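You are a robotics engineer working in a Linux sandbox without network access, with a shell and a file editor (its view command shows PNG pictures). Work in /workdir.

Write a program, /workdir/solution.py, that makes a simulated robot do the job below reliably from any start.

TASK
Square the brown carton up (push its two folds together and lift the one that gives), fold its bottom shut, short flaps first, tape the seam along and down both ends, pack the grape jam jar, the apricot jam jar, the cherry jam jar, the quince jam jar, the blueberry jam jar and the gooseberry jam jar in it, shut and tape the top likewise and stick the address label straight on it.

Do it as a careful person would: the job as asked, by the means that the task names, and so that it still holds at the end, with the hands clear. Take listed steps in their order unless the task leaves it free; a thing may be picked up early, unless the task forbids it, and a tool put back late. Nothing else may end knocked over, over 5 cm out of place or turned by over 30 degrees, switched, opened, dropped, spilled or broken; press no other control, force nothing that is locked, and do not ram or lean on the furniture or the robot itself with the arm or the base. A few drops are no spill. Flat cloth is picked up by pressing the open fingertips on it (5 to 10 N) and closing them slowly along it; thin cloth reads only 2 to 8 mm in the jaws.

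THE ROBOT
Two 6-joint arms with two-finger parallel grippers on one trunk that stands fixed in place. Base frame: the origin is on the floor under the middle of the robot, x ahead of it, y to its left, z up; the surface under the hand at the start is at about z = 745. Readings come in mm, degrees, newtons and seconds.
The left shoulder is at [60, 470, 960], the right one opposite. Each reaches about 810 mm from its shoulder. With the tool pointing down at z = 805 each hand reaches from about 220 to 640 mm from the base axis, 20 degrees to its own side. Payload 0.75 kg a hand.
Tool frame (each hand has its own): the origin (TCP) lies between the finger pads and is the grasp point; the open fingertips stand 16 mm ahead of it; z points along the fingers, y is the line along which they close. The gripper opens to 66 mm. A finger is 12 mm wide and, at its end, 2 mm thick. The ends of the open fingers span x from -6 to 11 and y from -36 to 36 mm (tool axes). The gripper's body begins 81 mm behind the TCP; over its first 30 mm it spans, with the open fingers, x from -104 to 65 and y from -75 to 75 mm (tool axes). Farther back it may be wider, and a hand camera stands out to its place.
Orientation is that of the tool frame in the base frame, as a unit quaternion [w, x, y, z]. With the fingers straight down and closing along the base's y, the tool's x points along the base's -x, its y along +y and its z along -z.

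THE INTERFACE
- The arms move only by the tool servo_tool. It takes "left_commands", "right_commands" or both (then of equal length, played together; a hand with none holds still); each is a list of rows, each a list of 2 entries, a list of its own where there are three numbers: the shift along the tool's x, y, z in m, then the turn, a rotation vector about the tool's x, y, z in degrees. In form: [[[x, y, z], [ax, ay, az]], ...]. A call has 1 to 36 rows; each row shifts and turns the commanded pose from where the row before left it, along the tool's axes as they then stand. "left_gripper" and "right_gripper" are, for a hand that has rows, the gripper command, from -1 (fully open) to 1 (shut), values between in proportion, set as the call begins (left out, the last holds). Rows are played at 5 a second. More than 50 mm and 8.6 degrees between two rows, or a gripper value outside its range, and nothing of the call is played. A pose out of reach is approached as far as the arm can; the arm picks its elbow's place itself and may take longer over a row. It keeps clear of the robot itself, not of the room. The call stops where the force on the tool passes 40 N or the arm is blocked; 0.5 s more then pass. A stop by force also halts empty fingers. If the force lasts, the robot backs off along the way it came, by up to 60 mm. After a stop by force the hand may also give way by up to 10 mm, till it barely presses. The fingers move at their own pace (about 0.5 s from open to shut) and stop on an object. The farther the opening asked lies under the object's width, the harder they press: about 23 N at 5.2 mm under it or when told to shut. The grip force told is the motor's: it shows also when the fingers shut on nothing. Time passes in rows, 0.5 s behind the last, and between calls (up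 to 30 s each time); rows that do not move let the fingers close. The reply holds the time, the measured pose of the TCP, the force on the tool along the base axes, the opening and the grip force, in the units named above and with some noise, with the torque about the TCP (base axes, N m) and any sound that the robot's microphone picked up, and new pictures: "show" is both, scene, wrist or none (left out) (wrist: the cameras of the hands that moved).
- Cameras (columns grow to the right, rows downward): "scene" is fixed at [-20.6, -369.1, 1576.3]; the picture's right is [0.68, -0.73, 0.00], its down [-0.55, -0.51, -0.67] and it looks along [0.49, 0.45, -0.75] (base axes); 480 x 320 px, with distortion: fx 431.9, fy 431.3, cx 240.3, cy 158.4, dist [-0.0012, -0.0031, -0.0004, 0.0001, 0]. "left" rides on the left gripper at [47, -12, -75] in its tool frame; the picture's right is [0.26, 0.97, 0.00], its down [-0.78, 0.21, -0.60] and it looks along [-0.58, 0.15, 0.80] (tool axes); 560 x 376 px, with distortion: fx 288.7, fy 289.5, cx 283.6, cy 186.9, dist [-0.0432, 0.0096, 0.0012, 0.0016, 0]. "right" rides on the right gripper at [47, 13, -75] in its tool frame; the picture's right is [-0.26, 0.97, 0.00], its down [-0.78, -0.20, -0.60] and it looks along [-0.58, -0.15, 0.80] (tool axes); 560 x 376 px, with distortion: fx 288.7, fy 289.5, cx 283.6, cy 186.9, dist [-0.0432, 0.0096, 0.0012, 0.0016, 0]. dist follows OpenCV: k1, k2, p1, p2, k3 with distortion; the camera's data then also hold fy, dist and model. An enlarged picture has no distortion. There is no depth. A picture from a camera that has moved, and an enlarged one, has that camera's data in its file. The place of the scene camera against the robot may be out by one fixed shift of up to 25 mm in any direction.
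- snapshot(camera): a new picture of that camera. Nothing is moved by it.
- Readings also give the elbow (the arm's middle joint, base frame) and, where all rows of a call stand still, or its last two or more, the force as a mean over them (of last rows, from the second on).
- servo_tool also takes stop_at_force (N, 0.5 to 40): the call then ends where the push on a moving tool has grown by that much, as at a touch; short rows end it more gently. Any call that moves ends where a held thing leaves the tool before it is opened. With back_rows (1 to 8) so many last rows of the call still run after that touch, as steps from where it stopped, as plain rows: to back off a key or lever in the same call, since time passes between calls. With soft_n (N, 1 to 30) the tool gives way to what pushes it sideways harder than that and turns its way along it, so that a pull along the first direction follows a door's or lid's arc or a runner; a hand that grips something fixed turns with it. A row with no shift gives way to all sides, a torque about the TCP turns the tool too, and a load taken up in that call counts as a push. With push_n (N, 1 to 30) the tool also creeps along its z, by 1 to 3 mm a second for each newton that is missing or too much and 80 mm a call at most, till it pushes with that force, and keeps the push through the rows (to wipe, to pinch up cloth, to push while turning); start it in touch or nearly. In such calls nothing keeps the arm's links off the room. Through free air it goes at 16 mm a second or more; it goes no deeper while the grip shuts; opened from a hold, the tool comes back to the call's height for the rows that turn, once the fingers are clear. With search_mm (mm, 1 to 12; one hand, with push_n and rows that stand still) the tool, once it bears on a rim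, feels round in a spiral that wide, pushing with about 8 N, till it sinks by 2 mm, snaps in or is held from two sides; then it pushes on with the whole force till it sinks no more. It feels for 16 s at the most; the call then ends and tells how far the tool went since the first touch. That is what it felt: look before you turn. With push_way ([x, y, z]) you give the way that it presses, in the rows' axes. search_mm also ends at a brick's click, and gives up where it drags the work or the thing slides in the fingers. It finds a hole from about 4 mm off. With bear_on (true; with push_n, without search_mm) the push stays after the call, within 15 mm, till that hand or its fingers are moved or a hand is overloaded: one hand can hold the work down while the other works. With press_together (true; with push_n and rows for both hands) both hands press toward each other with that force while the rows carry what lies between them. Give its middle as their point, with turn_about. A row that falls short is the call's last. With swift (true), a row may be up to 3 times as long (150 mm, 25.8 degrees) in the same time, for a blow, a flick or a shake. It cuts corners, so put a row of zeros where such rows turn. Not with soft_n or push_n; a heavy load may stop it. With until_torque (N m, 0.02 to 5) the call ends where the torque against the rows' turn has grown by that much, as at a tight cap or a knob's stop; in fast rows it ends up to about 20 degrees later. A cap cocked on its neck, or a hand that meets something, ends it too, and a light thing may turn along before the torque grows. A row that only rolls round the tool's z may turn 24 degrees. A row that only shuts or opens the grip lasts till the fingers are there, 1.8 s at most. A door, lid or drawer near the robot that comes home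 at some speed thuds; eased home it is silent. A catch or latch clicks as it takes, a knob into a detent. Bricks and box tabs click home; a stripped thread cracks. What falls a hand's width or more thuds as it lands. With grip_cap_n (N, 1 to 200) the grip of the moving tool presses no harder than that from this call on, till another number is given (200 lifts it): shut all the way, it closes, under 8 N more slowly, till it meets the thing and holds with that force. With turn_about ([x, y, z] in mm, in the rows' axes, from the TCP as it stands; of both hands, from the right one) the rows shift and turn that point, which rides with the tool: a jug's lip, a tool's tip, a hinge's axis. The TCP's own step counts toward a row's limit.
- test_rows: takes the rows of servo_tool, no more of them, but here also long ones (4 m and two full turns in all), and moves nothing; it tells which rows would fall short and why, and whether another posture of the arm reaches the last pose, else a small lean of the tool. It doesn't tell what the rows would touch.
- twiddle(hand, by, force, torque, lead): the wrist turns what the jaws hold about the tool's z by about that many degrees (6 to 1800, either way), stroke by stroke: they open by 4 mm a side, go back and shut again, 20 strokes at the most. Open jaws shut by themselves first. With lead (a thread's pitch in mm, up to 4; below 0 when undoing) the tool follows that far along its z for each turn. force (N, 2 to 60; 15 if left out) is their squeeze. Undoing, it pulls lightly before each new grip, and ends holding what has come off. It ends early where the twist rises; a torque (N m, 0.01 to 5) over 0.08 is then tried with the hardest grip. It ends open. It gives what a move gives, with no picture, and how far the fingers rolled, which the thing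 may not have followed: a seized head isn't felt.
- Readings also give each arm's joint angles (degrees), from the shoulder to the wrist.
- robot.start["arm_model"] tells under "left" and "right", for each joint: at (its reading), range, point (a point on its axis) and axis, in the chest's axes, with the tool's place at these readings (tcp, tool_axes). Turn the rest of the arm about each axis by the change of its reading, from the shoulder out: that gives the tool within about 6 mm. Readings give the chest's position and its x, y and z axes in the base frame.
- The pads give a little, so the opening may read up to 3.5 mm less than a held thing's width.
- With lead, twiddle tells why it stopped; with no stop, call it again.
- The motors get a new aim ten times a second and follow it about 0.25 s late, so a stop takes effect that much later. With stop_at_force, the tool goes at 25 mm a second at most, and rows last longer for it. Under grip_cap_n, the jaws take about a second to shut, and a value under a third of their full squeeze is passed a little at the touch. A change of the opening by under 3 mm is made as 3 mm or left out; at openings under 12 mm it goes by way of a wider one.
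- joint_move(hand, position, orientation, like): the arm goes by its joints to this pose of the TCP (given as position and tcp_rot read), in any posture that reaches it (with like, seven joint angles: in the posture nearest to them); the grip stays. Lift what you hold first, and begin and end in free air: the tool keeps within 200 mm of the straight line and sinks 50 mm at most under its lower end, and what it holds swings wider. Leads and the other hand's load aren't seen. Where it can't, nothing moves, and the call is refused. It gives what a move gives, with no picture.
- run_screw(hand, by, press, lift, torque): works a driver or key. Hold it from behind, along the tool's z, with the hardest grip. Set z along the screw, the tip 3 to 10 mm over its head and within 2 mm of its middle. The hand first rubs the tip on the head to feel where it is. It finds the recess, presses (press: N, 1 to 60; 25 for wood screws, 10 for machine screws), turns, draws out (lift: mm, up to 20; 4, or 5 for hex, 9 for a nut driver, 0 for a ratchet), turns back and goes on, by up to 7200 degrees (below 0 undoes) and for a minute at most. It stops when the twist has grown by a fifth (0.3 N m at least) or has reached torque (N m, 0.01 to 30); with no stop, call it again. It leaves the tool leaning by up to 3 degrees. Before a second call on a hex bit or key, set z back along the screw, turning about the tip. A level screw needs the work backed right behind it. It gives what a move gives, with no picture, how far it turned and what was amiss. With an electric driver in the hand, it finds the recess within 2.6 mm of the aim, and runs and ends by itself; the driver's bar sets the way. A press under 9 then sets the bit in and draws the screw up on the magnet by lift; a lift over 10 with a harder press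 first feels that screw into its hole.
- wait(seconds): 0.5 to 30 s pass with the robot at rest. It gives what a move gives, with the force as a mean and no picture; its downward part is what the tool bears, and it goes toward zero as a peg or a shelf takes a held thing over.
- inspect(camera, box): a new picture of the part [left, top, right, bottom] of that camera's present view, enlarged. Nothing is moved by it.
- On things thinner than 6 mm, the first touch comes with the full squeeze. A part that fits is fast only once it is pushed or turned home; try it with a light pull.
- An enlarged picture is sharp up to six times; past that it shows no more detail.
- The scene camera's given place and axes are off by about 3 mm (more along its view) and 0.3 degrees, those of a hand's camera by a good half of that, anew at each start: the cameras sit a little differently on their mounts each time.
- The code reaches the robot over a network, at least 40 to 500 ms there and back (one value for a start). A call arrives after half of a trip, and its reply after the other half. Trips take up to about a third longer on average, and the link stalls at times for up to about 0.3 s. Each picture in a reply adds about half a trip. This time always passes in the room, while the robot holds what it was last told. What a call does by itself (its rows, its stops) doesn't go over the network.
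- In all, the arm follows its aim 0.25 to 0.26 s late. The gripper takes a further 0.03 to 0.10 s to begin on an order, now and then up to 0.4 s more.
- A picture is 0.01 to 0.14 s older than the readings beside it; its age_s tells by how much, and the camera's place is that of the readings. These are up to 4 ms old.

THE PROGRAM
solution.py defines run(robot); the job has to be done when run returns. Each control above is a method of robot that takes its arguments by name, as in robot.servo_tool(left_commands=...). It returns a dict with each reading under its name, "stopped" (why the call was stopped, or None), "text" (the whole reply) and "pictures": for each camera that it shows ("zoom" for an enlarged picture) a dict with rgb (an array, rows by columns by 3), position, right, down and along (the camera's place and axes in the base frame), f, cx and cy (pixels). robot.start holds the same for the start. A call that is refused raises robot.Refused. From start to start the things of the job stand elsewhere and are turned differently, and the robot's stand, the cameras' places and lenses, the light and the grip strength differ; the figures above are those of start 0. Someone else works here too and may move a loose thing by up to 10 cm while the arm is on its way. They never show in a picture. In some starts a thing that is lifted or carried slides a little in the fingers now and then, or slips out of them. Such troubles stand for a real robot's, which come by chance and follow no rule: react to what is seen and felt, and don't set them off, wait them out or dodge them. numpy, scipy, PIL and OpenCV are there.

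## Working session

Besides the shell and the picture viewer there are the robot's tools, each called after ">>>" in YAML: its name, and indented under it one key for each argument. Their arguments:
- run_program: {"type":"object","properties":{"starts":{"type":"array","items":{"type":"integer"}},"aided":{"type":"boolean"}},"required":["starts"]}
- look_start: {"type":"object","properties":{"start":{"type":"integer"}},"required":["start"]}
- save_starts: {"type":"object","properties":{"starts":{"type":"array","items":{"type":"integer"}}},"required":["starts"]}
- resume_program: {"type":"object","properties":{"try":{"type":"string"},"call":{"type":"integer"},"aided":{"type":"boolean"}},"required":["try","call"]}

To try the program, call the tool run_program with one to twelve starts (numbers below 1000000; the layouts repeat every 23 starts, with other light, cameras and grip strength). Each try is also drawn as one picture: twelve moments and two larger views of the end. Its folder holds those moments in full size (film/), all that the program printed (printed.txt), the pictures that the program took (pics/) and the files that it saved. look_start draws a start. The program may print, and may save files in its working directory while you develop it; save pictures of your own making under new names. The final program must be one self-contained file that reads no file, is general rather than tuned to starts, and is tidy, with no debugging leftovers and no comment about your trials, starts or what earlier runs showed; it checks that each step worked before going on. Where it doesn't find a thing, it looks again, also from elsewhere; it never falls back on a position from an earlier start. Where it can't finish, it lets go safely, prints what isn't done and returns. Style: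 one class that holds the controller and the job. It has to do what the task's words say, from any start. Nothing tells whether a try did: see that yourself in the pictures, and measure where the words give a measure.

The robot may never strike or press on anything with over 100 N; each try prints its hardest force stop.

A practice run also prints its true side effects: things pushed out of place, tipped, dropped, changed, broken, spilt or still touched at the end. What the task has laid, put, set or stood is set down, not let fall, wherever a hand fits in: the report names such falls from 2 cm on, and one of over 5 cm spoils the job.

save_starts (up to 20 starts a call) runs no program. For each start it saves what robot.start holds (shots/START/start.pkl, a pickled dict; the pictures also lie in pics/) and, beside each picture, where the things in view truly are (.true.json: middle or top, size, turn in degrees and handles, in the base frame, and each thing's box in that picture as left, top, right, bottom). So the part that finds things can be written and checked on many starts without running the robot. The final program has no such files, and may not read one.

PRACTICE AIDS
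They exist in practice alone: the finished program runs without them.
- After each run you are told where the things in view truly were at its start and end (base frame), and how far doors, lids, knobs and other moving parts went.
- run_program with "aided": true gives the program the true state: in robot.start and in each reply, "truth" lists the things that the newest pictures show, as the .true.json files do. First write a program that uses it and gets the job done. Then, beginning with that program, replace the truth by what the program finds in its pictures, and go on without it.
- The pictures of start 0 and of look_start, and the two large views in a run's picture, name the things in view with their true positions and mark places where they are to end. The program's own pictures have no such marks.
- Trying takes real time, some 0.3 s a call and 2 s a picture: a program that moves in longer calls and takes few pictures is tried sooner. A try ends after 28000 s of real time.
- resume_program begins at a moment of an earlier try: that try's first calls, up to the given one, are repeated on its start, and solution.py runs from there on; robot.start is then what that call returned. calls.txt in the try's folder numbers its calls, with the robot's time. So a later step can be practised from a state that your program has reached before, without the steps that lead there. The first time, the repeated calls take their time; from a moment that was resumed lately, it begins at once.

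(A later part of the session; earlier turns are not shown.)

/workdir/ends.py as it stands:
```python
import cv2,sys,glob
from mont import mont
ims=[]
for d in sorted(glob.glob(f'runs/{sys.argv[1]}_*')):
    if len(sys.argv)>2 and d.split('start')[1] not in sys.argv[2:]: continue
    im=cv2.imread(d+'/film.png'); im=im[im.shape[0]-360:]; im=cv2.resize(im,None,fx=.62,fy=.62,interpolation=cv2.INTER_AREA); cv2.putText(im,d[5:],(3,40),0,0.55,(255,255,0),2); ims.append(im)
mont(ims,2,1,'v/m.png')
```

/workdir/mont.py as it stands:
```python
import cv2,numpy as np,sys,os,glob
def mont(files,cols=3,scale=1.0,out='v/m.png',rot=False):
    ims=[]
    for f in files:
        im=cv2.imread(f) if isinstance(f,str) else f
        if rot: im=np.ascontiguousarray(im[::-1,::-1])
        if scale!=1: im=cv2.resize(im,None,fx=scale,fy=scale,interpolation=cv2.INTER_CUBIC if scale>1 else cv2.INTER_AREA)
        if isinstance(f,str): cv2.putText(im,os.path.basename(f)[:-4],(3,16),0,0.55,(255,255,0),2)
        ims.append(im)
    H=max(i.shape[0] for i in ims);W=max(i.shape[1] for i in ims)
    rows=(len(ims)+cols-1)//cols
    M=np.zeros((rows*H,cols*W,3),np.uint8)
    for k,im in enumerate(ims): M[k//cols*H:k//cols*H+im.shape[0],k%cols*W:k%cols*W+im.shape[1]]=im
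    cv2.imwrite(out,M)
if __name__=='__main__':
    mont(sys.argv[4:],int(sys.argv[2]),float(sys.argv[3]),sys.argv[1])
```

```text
truly, at the start (base frame, mm): brown carton middle [371.0, -28.0, 747.0], turned 1.0 degrees; grape jam jar middle [471.0, 362.0, 783.0], turned 116.0 degrees; brown carton inside top [371.0, -70.0, 818.0], turned 1.0 degrees; apricot jam jar middle [443.0, 448.0, 783.0], turned 94.0 degrees; cherry jam jar middle [387.0, 335.0, 783.0], turned 128.0 degrees; quince jam jar middle [359.0, 421.0, 783.0], turned 103.0 degrees; blueberry jam jar middle [303.0, 308.0, 783.0], turned 108.0 degrees; gooseberry jam jar middle [275.0, 393.0, 783.0], turned 120.0 degrees; address label middle [451.0, -249.0, 820.0], turned -68.0 degrees; brown carton left top flap middle [339.0, 52.0, 753.0], turned to 0.0 degrees (shut 90.0, open 0.0); brown carton left wall middle [340.0, -28.0, 753.0], turned to 2.0 degrees (shut 90.0, open 0.0); brown carton front top flap middle [370.0, 56.0, 747.0], turned to 0.0 degrees (shut 90.0, open 0.0); brown carton left bottom flap middle [341.0, -108.0, 753.0], turned to 0.0 degrees (shut 90.0, open 0.0); brown carton front bottom flap middle [372.0, -112.0, 747.0], turned to 0.0 degrees (shut 90.0, open 0.0); brown carton back top flap middle [509.0, 58.0, 756.0], turned to 0.0 degrees (shut 90.0, open 0.0); jam jar board middle [373.0, 378.0, 750.0], turned 108.0 degrees
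truly, at the end (base frame, mm): brown carton middle [378.0, 74.0, 795.0], turned -36.0 degrees; address label middle [312.0, -2.0, 845.0], turned -129.0 degrees; brown carton left top flap middle [280.0, 54.0, 839.0], turned to 89.9 degrees (shut 90.0, open 0.0); brown carton front top flap middle [357.0, 45.0, 843.0], turned to 90.2 degrees (shut 90.0, open 0.0); jam jar board middle [373.0, 378.0, 750.0], turned 108.0 degrees; label feeder middle [475.0, -240.0, 782.0], turned -68.0 degrees; brown carton back top flap middle [312.0, -12.0, 843.0], turned to 90.2 degrees (shut 90.0, open 0.0); brown carton left wall middle [252.0, 76.0, 795.0], turned to 91.5 degrees (shut 90.0, open 0.0); red tape gun middle [404.0, -425.0, 774.0], turned -7.0 degrees; brown carton right top flap middle [389.0, -21.0, 839.0], turned to 89.9 degrees (shut 90.0, open 0.0); brown carton back wall middle [291.0, -41.0, 795.0], turned to 88.5 degrees (shut 90.0, open 0.0); brown carton right wall middle [417.0, -43.0, 795.0], turned to 91.5 degrees (shut 90.0, open 0.0)
truly, parts that move: brown carton left top flap turns from 90 (shut) to 0 (open) degrees: 0 at the start, -43.2 to 90 on the way, 89.9 at the end; brown carton left wall turns from 90 (shut) to 0 (open) degrees: 2 at the start, 2 to 135 on the way, 91.5 at the end; brown carton front top flap turns from 90 (shut) to 0 (open) degrees: 0 at the start, -23.3 to 90.3 on the way, 90.2 at the end; brown carton left bottom flap turns from 90 (shut) to 0 (open) degrees: 0 at the start, -1 to 97.5 on the way, 89.7 at the end; brown carton front bottom flap turns from 90 (shut) to 0 (open) degrees: 0 at the start, -3.7 to 90.3 on the way, 90 at the end; brown carton back top flap turns from 90 (shut) to 0 (open) degrees: 0 at the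 start, -0.6 to 90.3 on the way, 90.2 at the end; brown carton back wall turns from 90 (shut) to 0 (open) degrees: 178 at the start, 45 to 178 on the way, 88.5 at the end; brown carton right top flap turns from 90 (shut) to 0 (open) degrees: -0 at the start, -53.4 to 92 on the way, 89.9 at the end
Trouble: stopped in row 4 (left hand): the held thing left the tool; the commanded pose is now the measured one
The parcel is done.

start 340: the program ran to its end; ended at 1434 s after 706 calls; force stops 0; side effects: none; picture: runs/162_start340/film.png
truly, at the start (base frame, mm): grape jam jar middle [479.0, 419.0, 783.0], turned 130.0 degrees; brown carton inside top [313.0, -35.0, 818.0], turned 10.0 degrees; apricot jam jar middle [432.0, 495.0, 783.0], turned 108.0 degrees; cherry jam jar middle [404.0, 372.0, 783.0], turned 142.0 degrees; quince jam jar middle [357.0, 449.0, 783.0], turned 117.0 degrees; blueberry jam jar middle [330.0, 326.0, 783.0], turned 122.0 degrees; gooseberry jam jar middle [282.0, 402.0, 783.0], turned 134.0 degrees; address label middle [442.0, -208.0, 820.0], turned -106.0 degrees; brown carton left wall middle [276.0, 1.0, 753.0], turned to 2.0 degrees (shut 90.0, open 0.0); brown carton back wall middle [443.0, 30.0, 756.0], turned to 178.0 degrees (shut 90.0, open 0.0); brown carton front top flap middle [291.0, 89.0, 747.0], turned to 0.0 degrees (shut 90.0, open 0.0); brown carton left top flap middle [262.0, 80.0, 753.0], turned to 0.0 degrees (shut 90.0, open 0.0); brown carton front bottom flap middle [320.0, -76.0, 747.0], turned to 0.0 degrees (shut 90.0, open 0.0); brown carton left bottom flap middle [290.0, -78.0, 753.0], turned to 0.0 degrees (shut 90.0, open 0.0); brown carton back top flap middle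 [429.0, 113.0, 756.0], turned to 0.0 degrees (shut 90.0, open 0.0); brown carton back bottom flap middle [458.0, -52.0, 756.0], turned to 0.0 degrees (shut 90.0, open 0.0)
truly, at the end (base frame, mm): brown carton middle [380.0, 71.0, 795.0], turned -36.0 degrees; address label middle [314.0, 2.0, 845.0], turned -126.0 degrees; brown carton left top flap middle [281.0, 53.0, 839.0], turned to 89.9 degrees (shut 90.0, open 0.0); red tape gun middle [348.0, -422.0, 774.0], turned 10.0 degrees; brown carton front top flap middle [359.0, 42.0, 843.0], turned to 90.2 degrees (shut 90.0, open 0.0); brown carton left wall middle [253.0, 75.0, 795.0], turned to 91.7 degrees (shut 90.0, open 0.0); label feeder middle [467.0, -216.0, 782.0], turned -106.0 degrees; brown carton back top flap middle [312.0, -13.0, 843.0], turned to 90.2 degrees (shut 90.0, open 0.0); jam jar board middle [381.0, 411.0, 750.0], turned 122.0 degrees; brown carton right top flap middle [389.0, -24.0, 839.0], turned to 89.9 degrees (shut 90.0, open 0.0); brown carton back wall middle [291.0, -42.0, 795.0], turned to 88.3 degrees (shut 90.0, open 0.0); brown carton right wall middle [417.0, -46.0, 795.0], turned to 91.7 degrees (shut 90.0, open 0.0)
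truly, parts that move: brown carton left wall turns from 90 (shut) to 0 (open) degrees: 2 at the start, 2 to 135 on the way, 91.7 at the end; brown carton back wall turns from 90 (shut) to 0 (open) degrees: 178 at the start, 45 to 178 on the way, 88.3 at the end; brown carton front top flap turns from 90 (shut) to 0 (open) degrees: 0 at the start, -22.9 to 90.3 on the way, 90.2 at the end; brown carton left top flap turns from 90 (shut) to 0 (open) degrees: 0 at the start, -43.8 to 90 on the way, 89.9 at the end; brown carton front bottom flap turns from 90 (shut) to 0 (open) degrees: 0 at the start, -5.8 to 90.3 on the way, 90 at the end; brown carton left bottom flap turns from 90 (shut) to 0 (open) degrees: 0 at the start, -1.5 to 100.3 on the way, 89.7 at the end; brown carton back top flap turns from 90 (shut) to 0 (open) degrees: 0 at the start, 0 to 90.3 on the way, 90.2 at the end; brown carton back bottom flap turns from 90 (shut) to 0 (open) degrees: 0 at the start, -12.4 to 90.3 on the way, 90 at the end
Trouble: the grape isn't where it was
The parcel is done.

start 343: the program ran to its end; ended at 1676 s after 716 calls; force stops 0; side effects: none; picture: runs/162_start343/film.png
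truly, at the start (base frame, mm): grape jam jar middle [380.0, 233.0, 783.0], turned -81.0 degrees; brown carton inside top [397.0, -95.0, 818.0], turned 3.0 degrees; apricot jam jar middle [381.0, 143.0, 783.0], turned -103.0 degrees; cherry jam jar middle [468.0, 234.0, 783.0], turned -69.0 degrees; quince jam jar middle [469.0, 144.0, 783.0], turned -94.0 degrees; blueberry jam jar middle [556.0, 236.0, 783.0], turned -89.0 degrees; gooseberry jam jar middle [557.0, 146.0, 783.0], turned -77.0 degrees; address label middle [468.0, -267.0, 820.0], turned -96.0 degrees; brown carton left wall middle [364.0, -55.0, 753.0], turned to 2.0 degrees (shut 90.0, open 0.0); brown carton left bottom flap middle [369.0, -134.0, 753.0], turned to 0.0 degrees (shut 90.0, open 0.0); brown carton left top flap middle [360.0, 25.0, 753.0], turned to 0.0 degrees (shut 90.0, open 0.0); brown carton front bottom flap middle [399.0, -137.0, 747.0], turned to 0.0 degrees (shut 90.0, open 0.0); brown carton front top flap middle [390.0, 31.0, 747.0], turned to 0.0 degrees (shut 90.0, open 0.0); brown carton back wall middle [534.0, -45.0, 756.0], turned to 178.0 degrees (shut 90.0, open 0.0); brown carton back bottom flap middle [539.0, -129.0, 756.0], turned to 0.0 degrees (shut 90.0, open 0.0); brown carton back top flap middle [530.0, 39.0, 756.0], turned to 0.0 degrees (shut 90.0, open 0.0)
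truly, at the end (base frame, mm): brown carton middle [382.0, 48.0, 795.0], turned -38.0 degrees; address label middle [314.0, -21.0, 846.0], turned -130.0 degrees; brown carton back top flap middle [312.0, -34.0, 843.0], turned to 90.2 degrees (shut 90.0, open 0.0); brown carton left top flap middle [284.0, 33.0, 839.0], turned to 89.9 degrees (shut 90.0, open 0.0); brown carton right top flap middle [389.0, -48.0, 839.0], turned to 89.9 degrees (shut 90.0, open 0.0); brown carton front top flap middle [360.0, 20.0, 843.0], turned to 90.2 degrees (shut 90.0, open 0.0); brown carton back wall middle [290.0, -62.0, 795.0], turned to 88.5 degrees (shut 90.0, open 0.0); label feeder middle [494.0, -269.0, 782.0], turned -96.0 degrees; brown carton left wall middle [256.0, 56.0, 795.0], turned to 91.5 degrees (shut 90.0, open 0.0); brown carton right wall middle [416.0, -71.0, 795.0], turned to 91.5 degrees (shut 90.0, open 0.0); red tape gun middle [409.0, -481.0, 774.0], turned -6.0 degrees; jam jar board middle [468.0, 189.0, 750.0], turned -89.0 degrees
truly, parts that move: brown carton left wall turns from 90 (shut) to 0 (open) degrees: 2 at the start, 2 to 135 on the way, 91.5 at the end; brown carton left bottom flap turns from 90 (shut) to 0 (open) degrees: 0 at the start, -1.1 to 94 on the way, 89.7 at the end; brown carton left top flap turns from 90 (shut) to 0 (open) degrees: 0 at the start, -43.3 to 90 on the way, 89.9 at the end; brown carton front bottom flap turns from 90 (shut) to 0 (open) degrees: 0 at the start, -2.7 to 90.3 on the way, 90 at the end; brown carton front top flap turns from 90 (shut) to 0 (open) degrees: 0 at the start, -22.9 to 90.3 on the way, 90.2 at the end; brown carton back wall turns from 90 (shut) to 0 (open) degrees: 178 at the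 start, 45 to 178 on the way, 88.5 at the end; brown carton back bottom flap turns from 90 (shut) to 0 (open) degrees: 0 at the start, -11.2 to 90.3 on the way, 90 at the end; brown carton back top flap turns from 90 (shut) to 0 (open) degrees: 0 at the start, -0.1 to 90.3 on the way, 90.2 at the end
The parcel is done.
```

```bash
cd /workdir; ls runs | tail -15; cat runs/162_start333/printed.txt | tail -20; echo ----; cat runs/162_start330/printed.txt | tail; sed -n '/def holding_gun/,/def righting/p' p5_job.py
```

```text
159_start321
160_start269
161_start269
162_start324
162_start325
162_start326
162_start327
162_start330
162_start331
162_start333
162_start335
162_start337
162_start338
162_start340
162_start343
Trouble: the right hand can't reach its place
Trouble: the right hand can't reach its place
Trouble: the right hand can't reach its place
Trouble: the right hand can't reach its place
Trouble: the right hand can't reach its place
Trouble: the right hand can't reach its place
Trouble: the right hand can't reach its place
Not done: shutting and taping its top; sticking the label on
----
Trouble: the tape doesn't hold the flaps
Not done: taping down both ends
    def holding_gun(self, place, axes, spot=np.zeros(3)):
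        """The right hand's pose that has this spot of the gun at the place, and the gun's axes so."""
        point, R = seat_of(self.seat)
        return place + axes @ (point - spot), axes @ R

    def resting_gun(self, place, height=0, nose=0):
        """The pose that holds the gun at or above a place; with its nose up, the wrist keeps from going straight."""
        return self.holding_gun(vec(*place[:2], GUN_LEVEL + height), rot(EZ, place[2]) @ rot(EY, -nose))

    def taping(self, along, height, tilt, shift=0):
        """The pose that has the gun's roller so far along the seam from its middle, and so high above it.

        A steep gun leans a little aside, to keep the wrist from going straight.
        """
        (M, u, _), tilt = self.upright(), min(tilt, self.steepest)
        place = M + along * u + (HINGE[0] + BOARD / 2 + height) * EZ + shift
        axes = rot(u, np.interp(tilt, (-19, -13), (0, -4))) @ gun_axes(rot(EZ, self.swerve) @ u, tilt)
        return self.holding_gun(place, axes, ROLLER)

    def plan_taping(self):
        """Hold the gun less steep if the arm can't get round otherwise, or else turn it a little off the seam's line.

        A gun so turned is pushed aside by the walls, and slips round in the jaws.
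        """
        def score(option):
            self.steepest, self.swerve = option
            return self.suits("right", [self.taping(*key) for key in TAPE_WAY], [])[0]

        options = sorted(product((-13, -15, -17, -19), range(-6, 7)), key=lambda o: (o[0] < -15, abs(o[1])))
        option, value = best(options, score, -3)
        self.note("SWERVE", option, round(value))
        if value < -8:
            raise RuntimeError("the carton stands out of the tape gun's reach")
        self.steepest, self.swerve = option

    def take_gun(self):
        """Take the tape gun by its handle, and hold it ready beyond the carton's far end."""
        yaw = self.places["tape gun"][2]
        self.find("right", "tape gun", yaw, 80 * heading(yaw) - 30 * EZ, rises=(75, 66), distances=(320, 350))
        self.seat, place = GRASP, self.places["tape gun"]
        pose = self.resting_gun(place)
        self.go("right", ahead(backed(pose, 70)), pose)
        self.move("right", ahead(backed(pose, 35)), grip=56)
        self.confirm_thing("right", "tape gun")
        self.settle("right", 1.5)
        self.move("right", pose, step=10)
        if not 14 < self.grip("right", 0) < 28:
            raise RuntimeError("the jaws missed the tape gun")
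        self.things.pop("tape gun")
        self.gun_home = self.gun_home or tuple(place)
        self.way_back["right"] = self.put_gun
        self.bear_gun(SETTLED)
        self.shift("right", 30 * EZ, step=6)
        self.move("right", ahead(self.resting_gun(place, 70, 18)), step=12, turn=3)
        self.check_gun()
        self.go("right", *[self.taping(*key) for key in TAPE_WAY])
        self.check_gun()

    def bear_gun(self, seat):
        point, R = seat_of(seat)
        self.seat, self.load["right"] = seat, (GUN_MASS, (GUN_CENTRE - point) @ R, (skin(GUN, 30) - point) @ R)

    def see_gun(self):
        """See how the gun sits in the jaws now."""
        seat, support = fit_seat(self.view("right"))
        self.note_seat(seat, support)
        if borne_out(support) > 0.17:
            self.bear_gun(seat)

    def check_gun(self):
        self.see_gun()
        if abs(self.seat - GRASP).max() > 9:
            raise RuntimeError("the tape gun has slid in the jaws")
        self.plan_taping()

    def put_gun(self):
        """Lay the gun back where it was first taken, or as near as the arm gets with it as it sits in the jaws."""
        def way(place):
            return [ahead(self.resting_gun(place, 70, 18)), self.resting_gun(place, 25), self.resting_gun(place)]

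        def score(place):
            return min(self.suits("right", way(place), [])[0], gaps(skin(bulk("tape gun", place)), self.fixed()[1:]).min() - 12)

        self.see_gun()
        place, _ = best([self.gun_home + vec(on, 0, turn) for on in (0, 18, 32) for turn in (0, 12, -12)], score, -9)
        if np.linalg.norm((self.aim("right")[0] - way(place)[0][0])[:2]) > 20:
            self.go("right", *way(place))
            self.see_gun()
        _, above, pose = way(place)
        self.move("right", above)
        self.move("right", pose, step=4)
        self.release("right")
        self.put("tape gun", place)
        self.gun_home = None
        self.move("right", pose, pose, pose)
        self.grip("right", 56)
        self.draw_off("right")

    def run_tape(self, press):
        """Roll tape up the far wall, along the seam and down the near wall, and cut it there.

        On the far wall the gun stands steep, or its side plate would keep the roller off. Pressed on a wall, it gives
        in the jaws and wanders aside; the hand makes up for both, until the tape is heard to come off the roll.
        """
        (M, u, v), (point, R) = self.upright(), seat_of(self.seat)
        spot, shift = (ROLLER - point) @ R, np.zeros(3)

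        def roll(*keys, step=6, push=None, give=0):
            self.move("right", *[self.taping(*key, shift + give) for key in keys], step=step, turn=3, about=spot,
                      push=None if push is None else push[0] * u + push[1] * EZ)
            self.note_roller(M + 50.25 * EZ + shift, u)

        roll((135, 25, -19), (130, -35, -18), step=15, push=(0, 0))
        self.heard = ""
        roll((121, -35, -14), (116, -35, -13), step=3)
        roll((116, -35, -13), push=(-7, 0))
        for _ in range(7):
            stuck = "rip" in self.heard
            shift -= 5 * (u + (0.5 - 0.2 * self.swerve) * v)
            roll((116, -35, -13))
            if stuck or self.lag("right", spot) @ u > 3:
                break
        self.note("ADVANCE", round(-shift @ u), self.heard)
        roll((116, -10, -13), step=4)
        if "rip" not in self.heard:
            roll((130, -10, -18), (135, 50, -19), push=(0, 0), give=-shift)
            raise RuntimeError("the tape doesn't stick to the carton")
        aside = shift @ v * v
        roll((116, 4, -16), (109, 16, -19), step=4, push=(-1, 0))
        for along in (92, 76, 60):
            roll((along + 3, 18, -19), (along, 12, -19), step=4, push=(0, 0))
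            top = self.bear("right", -12 * EZ, spot)
            if top[2] > -9:
                break
            self.note("BEHIND THE EDGE")
            roll((along + 8, 18, -19), step=4, push=(0, 0))
        shift += top
        roll((50, 12, -19), step=8)
        self.hold_aside(M, u, v)
        shift -= aside / 2
        roll((-40, 12, -25), (-95, 12, -40), step=10)
        roll((-108, 12, -45), step=4, push=(-2, -8))
        shift -= aside / 2
        roll((-122, 8, -48), (-126, -4, -51), step=4, push=(0, 0))
        roll((-122, -14, -55), (-116, -14, -55), step=2)
        self.note("heard", self.heard)
        self.torn, self.heard = "snap" in self.heard, ""
        shift += self.bear("right", 6 * u, spot, 6)
        give = np.zeros(3)
        for height in (-22, -31, -40):
            give += self.bear("right", press * u, spot, max(0, 18 - give @ u))
            self.note("  give", round(give @ u))
            roll((-116, height, -55), step=4, give=give)
        for farther in (0, 2, 4):
            roll((-115, -42 - farther, -48), (farther / 2 - 114, -42 - farther, farther - 36), push=(6, 0), give=give / 2)
            if "snap" in self.heard:
                break
            self.note("NO SNAP")
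        roll((-126, -38, -36), push=(0, 0))
        roll((-136, -10, -36), (-140, 30, -30))
        self.note("then", self.heard)
        self.shift("left", 60 * EZ, push=0 * EZ)
        roll((-100, 55, -28), (0, 55, -25), (135, 50, -19), step=20)

    def hold_aside(self, M, u, v):
        """The left hand leaves the seam and holds the carton down beside it."""
        def pressing(roll, height):
            return tips_at(M + 52 * v - 15 * u + (HINGE[0] + 5 + height) * EZ, frame(slant(-v, 45), y=roll * u))

        side = self.plan("left", pressing, [(1,), (-1,)], [(50,), (0,)])
        self.move("left", *[moved(self.aim("left"), by) for by in (15 * EZ, 60 * EZ - 30 * u + 60 * v)],
                  step=12, push=0 * EZ)
        self.go("left", side(50), side(0))
        self.move("left", side(0), step=8)
        self.move("left", side(-1), side(-1), push=-25 * EZ)

    def taped(self):
        """Look at the shut carton from both ends: does tape run along the seam and down them?"""
        M, u, v = self.upright()
        top, seams, walls = M + (HINGE[0] + BOARD / 2) * EZ, [], []

        def covered(points):
            pixels = project(view, points[:, None] + vec(-50, -42, 42, 50, -10, 0, 10)[:, None] * v)
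            yellow = sample(likeness(view, "card"), pixels)[..., 3]
            return np.median(yellow[:, 4:], 1) - np.median(yellow[:, :4], 1) > 0.15

        for hand in HANDS:
            end = SIDE[hand] * u
            view = self.look(hand, top + 80 * end, yaw_of(-end) - 30 * SIDE[hand], (45, 55), (280, 240))
            self.park(hand)
            seams.append(covered(top + np.arange(-96, 97, 4)[:, None] * u))
            walls.append(covered(top + (LONG + BOARD) * end - np.arange(10, 31, 5)[:, None] * EZ).mean())
            self.note_views("taped", [view])
        self.note("  tape", np.any(seams, 0).mean(), walls)
        return np.any(seams, 0).mean() > 0.95 and min(walls) > 0.7

    def close_end(self, empty):
        """Shut the upper flaps and tape them; a strip that tears or falls short gets another over it, up to three."""
        while not (self.strips[empty] and is_shut(self.box) and not self.torn and self.taped()):
            self.find_carton(self.box, *[changed(self.box, upper=SPRUNG)] * bool(is_shut(self.box)))
            if self.strips[empty] >= 3:
                if not is_shut(self.box):
                    raise RuntimeError("the tape doesn't hold the flaps")
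                self.undone.append("taping down both ends")
                return
            self.centre(not empty)
            self.shut_flaps(empty)
            self.mark("shut%d" % empty)
            self.tape_end(empty)

    def tape_end(self, empty):
        """Fetch the gun, lay one strip while the left hand holds the flaps, and put the gun back."""
        self.seat, holding = SETTLED, self.aim("left")
        self.plan_taping()
        self.persist(self.take_gun, partial(self.let_go, "right"))
        self.move("left", holding, step=4, push=-25 * EZ)
        self.run_tape(7 + self.strips[empty])
        self.strips[empty] += 1
        self.put_gun()
        self.find_carton()

    # ------------------------------------------------------------------ turning over

    def righting(self, lying):
```

```bash
cd /workdir; ls runs/162_start333 runs/162_start333/film; tail -50 runs/162_start333/calls.txt; ls runs/162_start333/pics | tail -12; sed -n '/def retrace/,$p' p5_job.py; sed -n '/def play/,/def bear/p' p3_ctl.py
```

```text
runs/162_start333:
calls.txt
film
film.png
pics
printed.txt
solution.py

runs/162_start333/film:
00_0s.png
01_34s.png
02_109s.png
03_158s.png
04_227s.png
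05_365s.png
06_505s.png
07_777s.png
08_909s.png
09_1062s.png
10_1307s.png
11_1518s.png
665 1432.2 s servo_tool
666 1435.5 s servo_tool
667 1437.7 s servo_tool
668 1442.0 s servo_tool
669 1443.9 s servo_tool
670 1448.7 s servo_tool
671 1449.0 s snapshot
672 1451.6 s joint_move
673 1453.6 s joint_move
674 1454.9 s joint_move
675 1456.4 s joint_move
676 1456.6 s snapshot
677 1459.2 s servo_tool
678 1461.0 s servo_tool
679 1463.8 s servo_tool
680 1465.4 s servo_tool
681 1465.7 s snapshot
682 1467.7 s servo_tool
683 1469.4 s servo_tool
684 1472.2 s servo_tool
685 1473.8 s servo_tool
686 1474.1 s snapshot
687 1476.1 s servo_tool
688 1477.9 s servo_tool
689 1480.7 s servo_tool
690 1482.2 s servo_tool
691 1482.5 s snapshot
692 1484.6 s servo_tool
693 1486.4 s servo_tool
694 1488.8 s servo_tool
695 1490.3 s servo_tool
696 1490.6 s snapshot
697 1492.9 s servo_tool
698 1494.6 s servo_tool
699 1496.2 s servo_tool
700 1496.5 s snapshot
701 1498.5 s servo_tool
702 1500.3 s servo_tool
703 1501.9 s servo_tool
704 1502.1 s snapshot
705 1504.2 s servo_tool
706 1506.0 s servo_tool
707 1507.6 s servo_tool
708 1507.8 s snapshot
709 1510.0 s servo_tool
710 1511.8 s servo_tool
711 1513.4 s servo_tool
712 1513.7 s snapshot
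713 1515.7 s servo_tool
714 1517.8 s joint_move
758_right.json
758_right.png
763_right.json
763_right.png
767_right.json
767_right.png
771_right.json
771_right.png
775_right.json
775_right.png
779_right.json
779_right.png
    def retrace(self, hand, poses):
        """Bring what the hand holds back along the way that it came."""
        poses = line(poses[0], poses, 10)
        here = np.argmin([np.linalg.norm(p - self.aim(hand)[0]) for p, _ in poses])
        self.move(hand, *poses[here::-1], push=0 * EZ)

    def draw_off(self, hand):
        ways = [moved(backed(self.aim(hand), back), up * EZ) for back, up in ((55, 22), (0, 55), (35, 0))]
        ways = [way for way in ways if behind(way) < max(0, behind(self.aim(hand))) + 1]
        way, value = best(ways, lambda way: self.suits(hand, [self.aim(hand), way], self.other_arm(hand), q=self.q[hand])[0], -4)
        if value > -12:
            self.move(hand, way, step=12)

    def let_go(self, *hands):
        """Put back what the hands hold, open them, and draw them off the work."""
        for hand in hands or HANDS:
            if hand in self.way_back:
                with suppress(RuntimeError):
                    self.shift(hand, 15 * EZ, push=0 * EZ)
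                self.way_back[hand]()
                self.release(hand)
            self.grip(hand, self.last[hand + "_gripper_width"] + 25, push=0 * EZ, grip_cap_n=UNCAPPED)
            self.draw_off(hand)

    def recover(self):
        self.let_go()
        if "unseen" not in self.things:
            self.find_carton(thorough=True)

    def persist(self, step, recover, tries=7):
        """Do a step; after trouble, recover and try it again."""
        for attempt in range(tries):
            try:
                if attempt:
                    recover()
                return step()
            except (RuntimeError, self.robot.Refused) as trouble:
                print("Trouble:", trouble)
                self.note_trouble(trouble)
        raise RuntimeError("it failed too often")

    def steps(self):
        return [("finding the things", self.find_things),
                ("squaring the carton up", self.set_up),
                ("shutting and taping its bottom", partial(self.close_end, True)),
                ("turning it over", self.turn_over),
                *[(f"packing the {name} jam jar", partial(self.pack, name)) for name in JARS],
                ("shutting and taping its top", partial(self.close_end, False)),
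                ("sticking the label on", self.label)]

    def work(self):
        """Do the steps in their order; at the end let go, park the hands and tell what is not done."""
        steps = self.steps()
        with suppress(RuntimeError):
            while steps:
                self.persist(steps[0][1], self.recover)
                steps.pop(0)
        for hand in HANDS * 2 if steps else ():
            with suppress(RuntimeError, self.robot.Refused):
                self.let_go(hand)
        for hand in HANDS:
            with suppress(RuntimeError, self.robot.Refused):
                if hand not in self.way_back:
                    self.park(hand)
        self.undone += [name for name, _ in steps]
        print("Not done: " + "; ".join(self.undone) if self.undone else "The parcel is done.")


def run(robot):
    Packer(robot).work()
    def play(self, paths, grips=None, pushes=None, **options):
        """Move the hands through their lists of poses together, and let them come to rest.

        On the way each hand's push goes over to the one given: a force and, if not the fingertips, its place.
        """
        count, plans = max(len(poses) for poses in paths.values()), {}
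        for hand, poses in paths.items():
            angles = follow(self.arm[hand], poses, self.q[hand])
            if angles is None or margin(angles - self.errors[hand][:6]) < 1.5:
                raise RuntimeError(f"the {hand} hand can't reach its place")
            angles = [self.q[hand], *angles] + [angles[-1]] * (count + 2 - len(poses))
            slack, old, plans[hand] = self.slack[hand], self.push[hand], []
            new = np.r_[(pushes or {}).get(hand, old), TIP][:6]
            for k, (before, q) in enumerate(zip(angles, angles[1:])):
                slack = np.clip(slack + (q - before) / 0.15, -1, 1)
                plans[hand].append((q, slack, old + (new - old) * min(1, (k + 1) / count)))
            plans[hand].append((angles[-1], np.zeros(6), new))
        for first in range(0, count + 3, 36):
            arguments = dict(options)
            for hand, plan in plans.items():
                rows = arguments[hand + "_commands"] = []
                for self.q[hand], self.slack[hand], self.push[hand] in plan[first:first + 36]:
                    (p0, R0), (p, R) = self.command[hand], self.motor_pose(hand)
                    share = 1 / max(1, np.linalg.norm(p - p0) / 49, np.linalg.norm(rotvec(R0.T @ R)) / 8.5)
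                    shift, turn = share * (p - p0), share * rotvec(R0.T @ R)
                    rows.append([(shift @ R0 / 1000).tolist(), turn.tolist()])
                    self.command[hand] = p0 + shift, R0 @ rot(turn)
                if hand in (grips or {}):
                    arguments[hand + "_gripper"] = float(1 - np.clip(grips[hand], 0, 66) / 33)
            self.check(self.call("servo_tool", **arguments), paths)

    def move(self, hand, *waypoints, step=20.0, turn=6.0, about=TIP, grip=None, push=None, **options):
        poses = line(self.aim(hand), waypoints or [self.aim(hand)] * 2, step, turn, about)
        self.play({hand: poses}, None if grip is None else {hand: grip},
                  None if push is None else {hand: np.r_[push, about]}, **options)

    def move_both(self, makers, *keys, step=12.0, grip=None, pushes=None, **options):
        """Both hands go in step through the poses that their makers give for the keys."""
        paths = {hand: [self.aim(hand)] for hand in HANDS}
        for key in keys:
            legs = {hand: line(paths[hand][-1], [makers[hand](*key)], step) for hand in HANDS}
            count = max(len(leg) for leg in legs.values())
            for hand, leg in legs.items():
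                (p0, R0), (p, R) = paths[hand][-1], leg[-1]
                paths[hand] += [tips_at((p0 + R0 @ TIP) * (1 - t) + (p + R @ TIP) * t, R0 @ rot(rotvec(R0.T @ R), t))
                                for t in np.arange(1, count + 1) / count]
        self.play({hand: poses[1:] for hand, poses in paths.items()},
                  None if grip is None else dict.fromkeys(HANDS, grip), pushes, **options)

    def shift(self, hand, by, **options):
        self.move(hand, moved(self.aim(hand), by), **options)

    def grip(self, hand, width, **options):
        self.move(hand, grip=width, **options)
        return self.last[hand + "_gripper_width"]

    def settle(self, hand, within=1.2):
        """In free air, close up on the aim."""
        for _ in range(4):
            if np.linalg.norm(self.lag(hand)) < within:
                return
            error = self.q[hand] - self.read_joints(hand) - self.errors[hand][:6]
            self.slack[hand] = np.sign(error) * (abs(error) * LEVERS > within / 4)
            self.play({hand: [self.aim(hand)]})

    def bear(self, hand, force, spot=TIP, most=12.0):
```

```bash
cd /workdir; python3 ends.py 162 2>&1 | tail -30; python3 tapes.py 162 2>&1 | tail -5; cat tapes.py
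```

```text
runs/162_start335 [[(507, 510)], [(860, 863)]]
runs/162_start337 [[(356, 359)], [(701, 704)]]
runs/162_start338 [[(354, 357)], [(735, 738)]]
runs/162_start340 [[(337, 340)], [(728, 731)]]
runs/162_start343 [[(396, 399)], [(740, 743)]]
"""tape close-ups of a clean run (last bottom pair, last top pair): tapes.py RUN [starts]"""
import sys,glob,json,cv2,numpy as np
from mont import mont
ims=[]; num=lambda f:int(f.split('/')[-1].split('_')[0]); few=2<len(sys.argv)<6
for d in sorted(glob.glob(f'runs/{sys.argv[1]}_*')):
    if len(sys.argv)>2 and d.split('start')[1] not in sys.argv[2:]: continue
    o=[]
    for top in (912,845):
        got=[]
        for f in sorted(glob.glob(d+'/pics/*.json'),key=num):
            if 'scene' in f: continue
            c=json.load(open(f)); p,a=np.array(c['position']),np.array(c['along']); left='left' in f
            E=np.array((270,58,top) if left else (399,-37,top))-p; r=np.linalg.norm(E); el=np.degrees(np.arcsin(-E[2]/r))
            if 205<r<320 and 37<el<63 and a@E/r>.85 and num(f)>60: got.append((f,c,left))
        pairs=[(g,h) for g,h in zip(got,got[1:]) if g[2] and not h[2] and 2<num(h[0])-num(g[0])<9]
        if top==912: pairs=[p for p in pairs if num(p[0][0])<num(max(glob.glob(d+'/pics/*.json'),key=num))-150]
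        o.append([(num(g[0]),num(h[0])) for g,h in pairs])
        for f,c,left in pairs[-1] if pairs else ():
            X=np.array([335,10,top-25])-c['position']; x,y,z=X@c['right'],X@c['down'],X@c['along']; u,v=int(c['cx']+c['f']*x/z),int(c['cy']+c['f']*y/z)
            im=cv2.copyMakeBorder(cv2.imread(f[:-5]+'.png'),300,300,300,300,0)[v+300-125:v+300+85,u+300-125:u+300+125][::-1,::-1].copy()
            k=1.6 if few else .8
            im=cv2.resize(im,None,fx=k,fy=k,interpolation=cv2.INTER_AREA if k<1 else cv2.INTER_CUBIC); cv2.putText(im,d.split('start')[1]+(' bottom' if top==912 else ' top'),(3,14),0,0.45,(255,255,0),2); ims.append(im)
    print(d,o)
mont(ims,4 if few else 8,1,'v/m.png')
```

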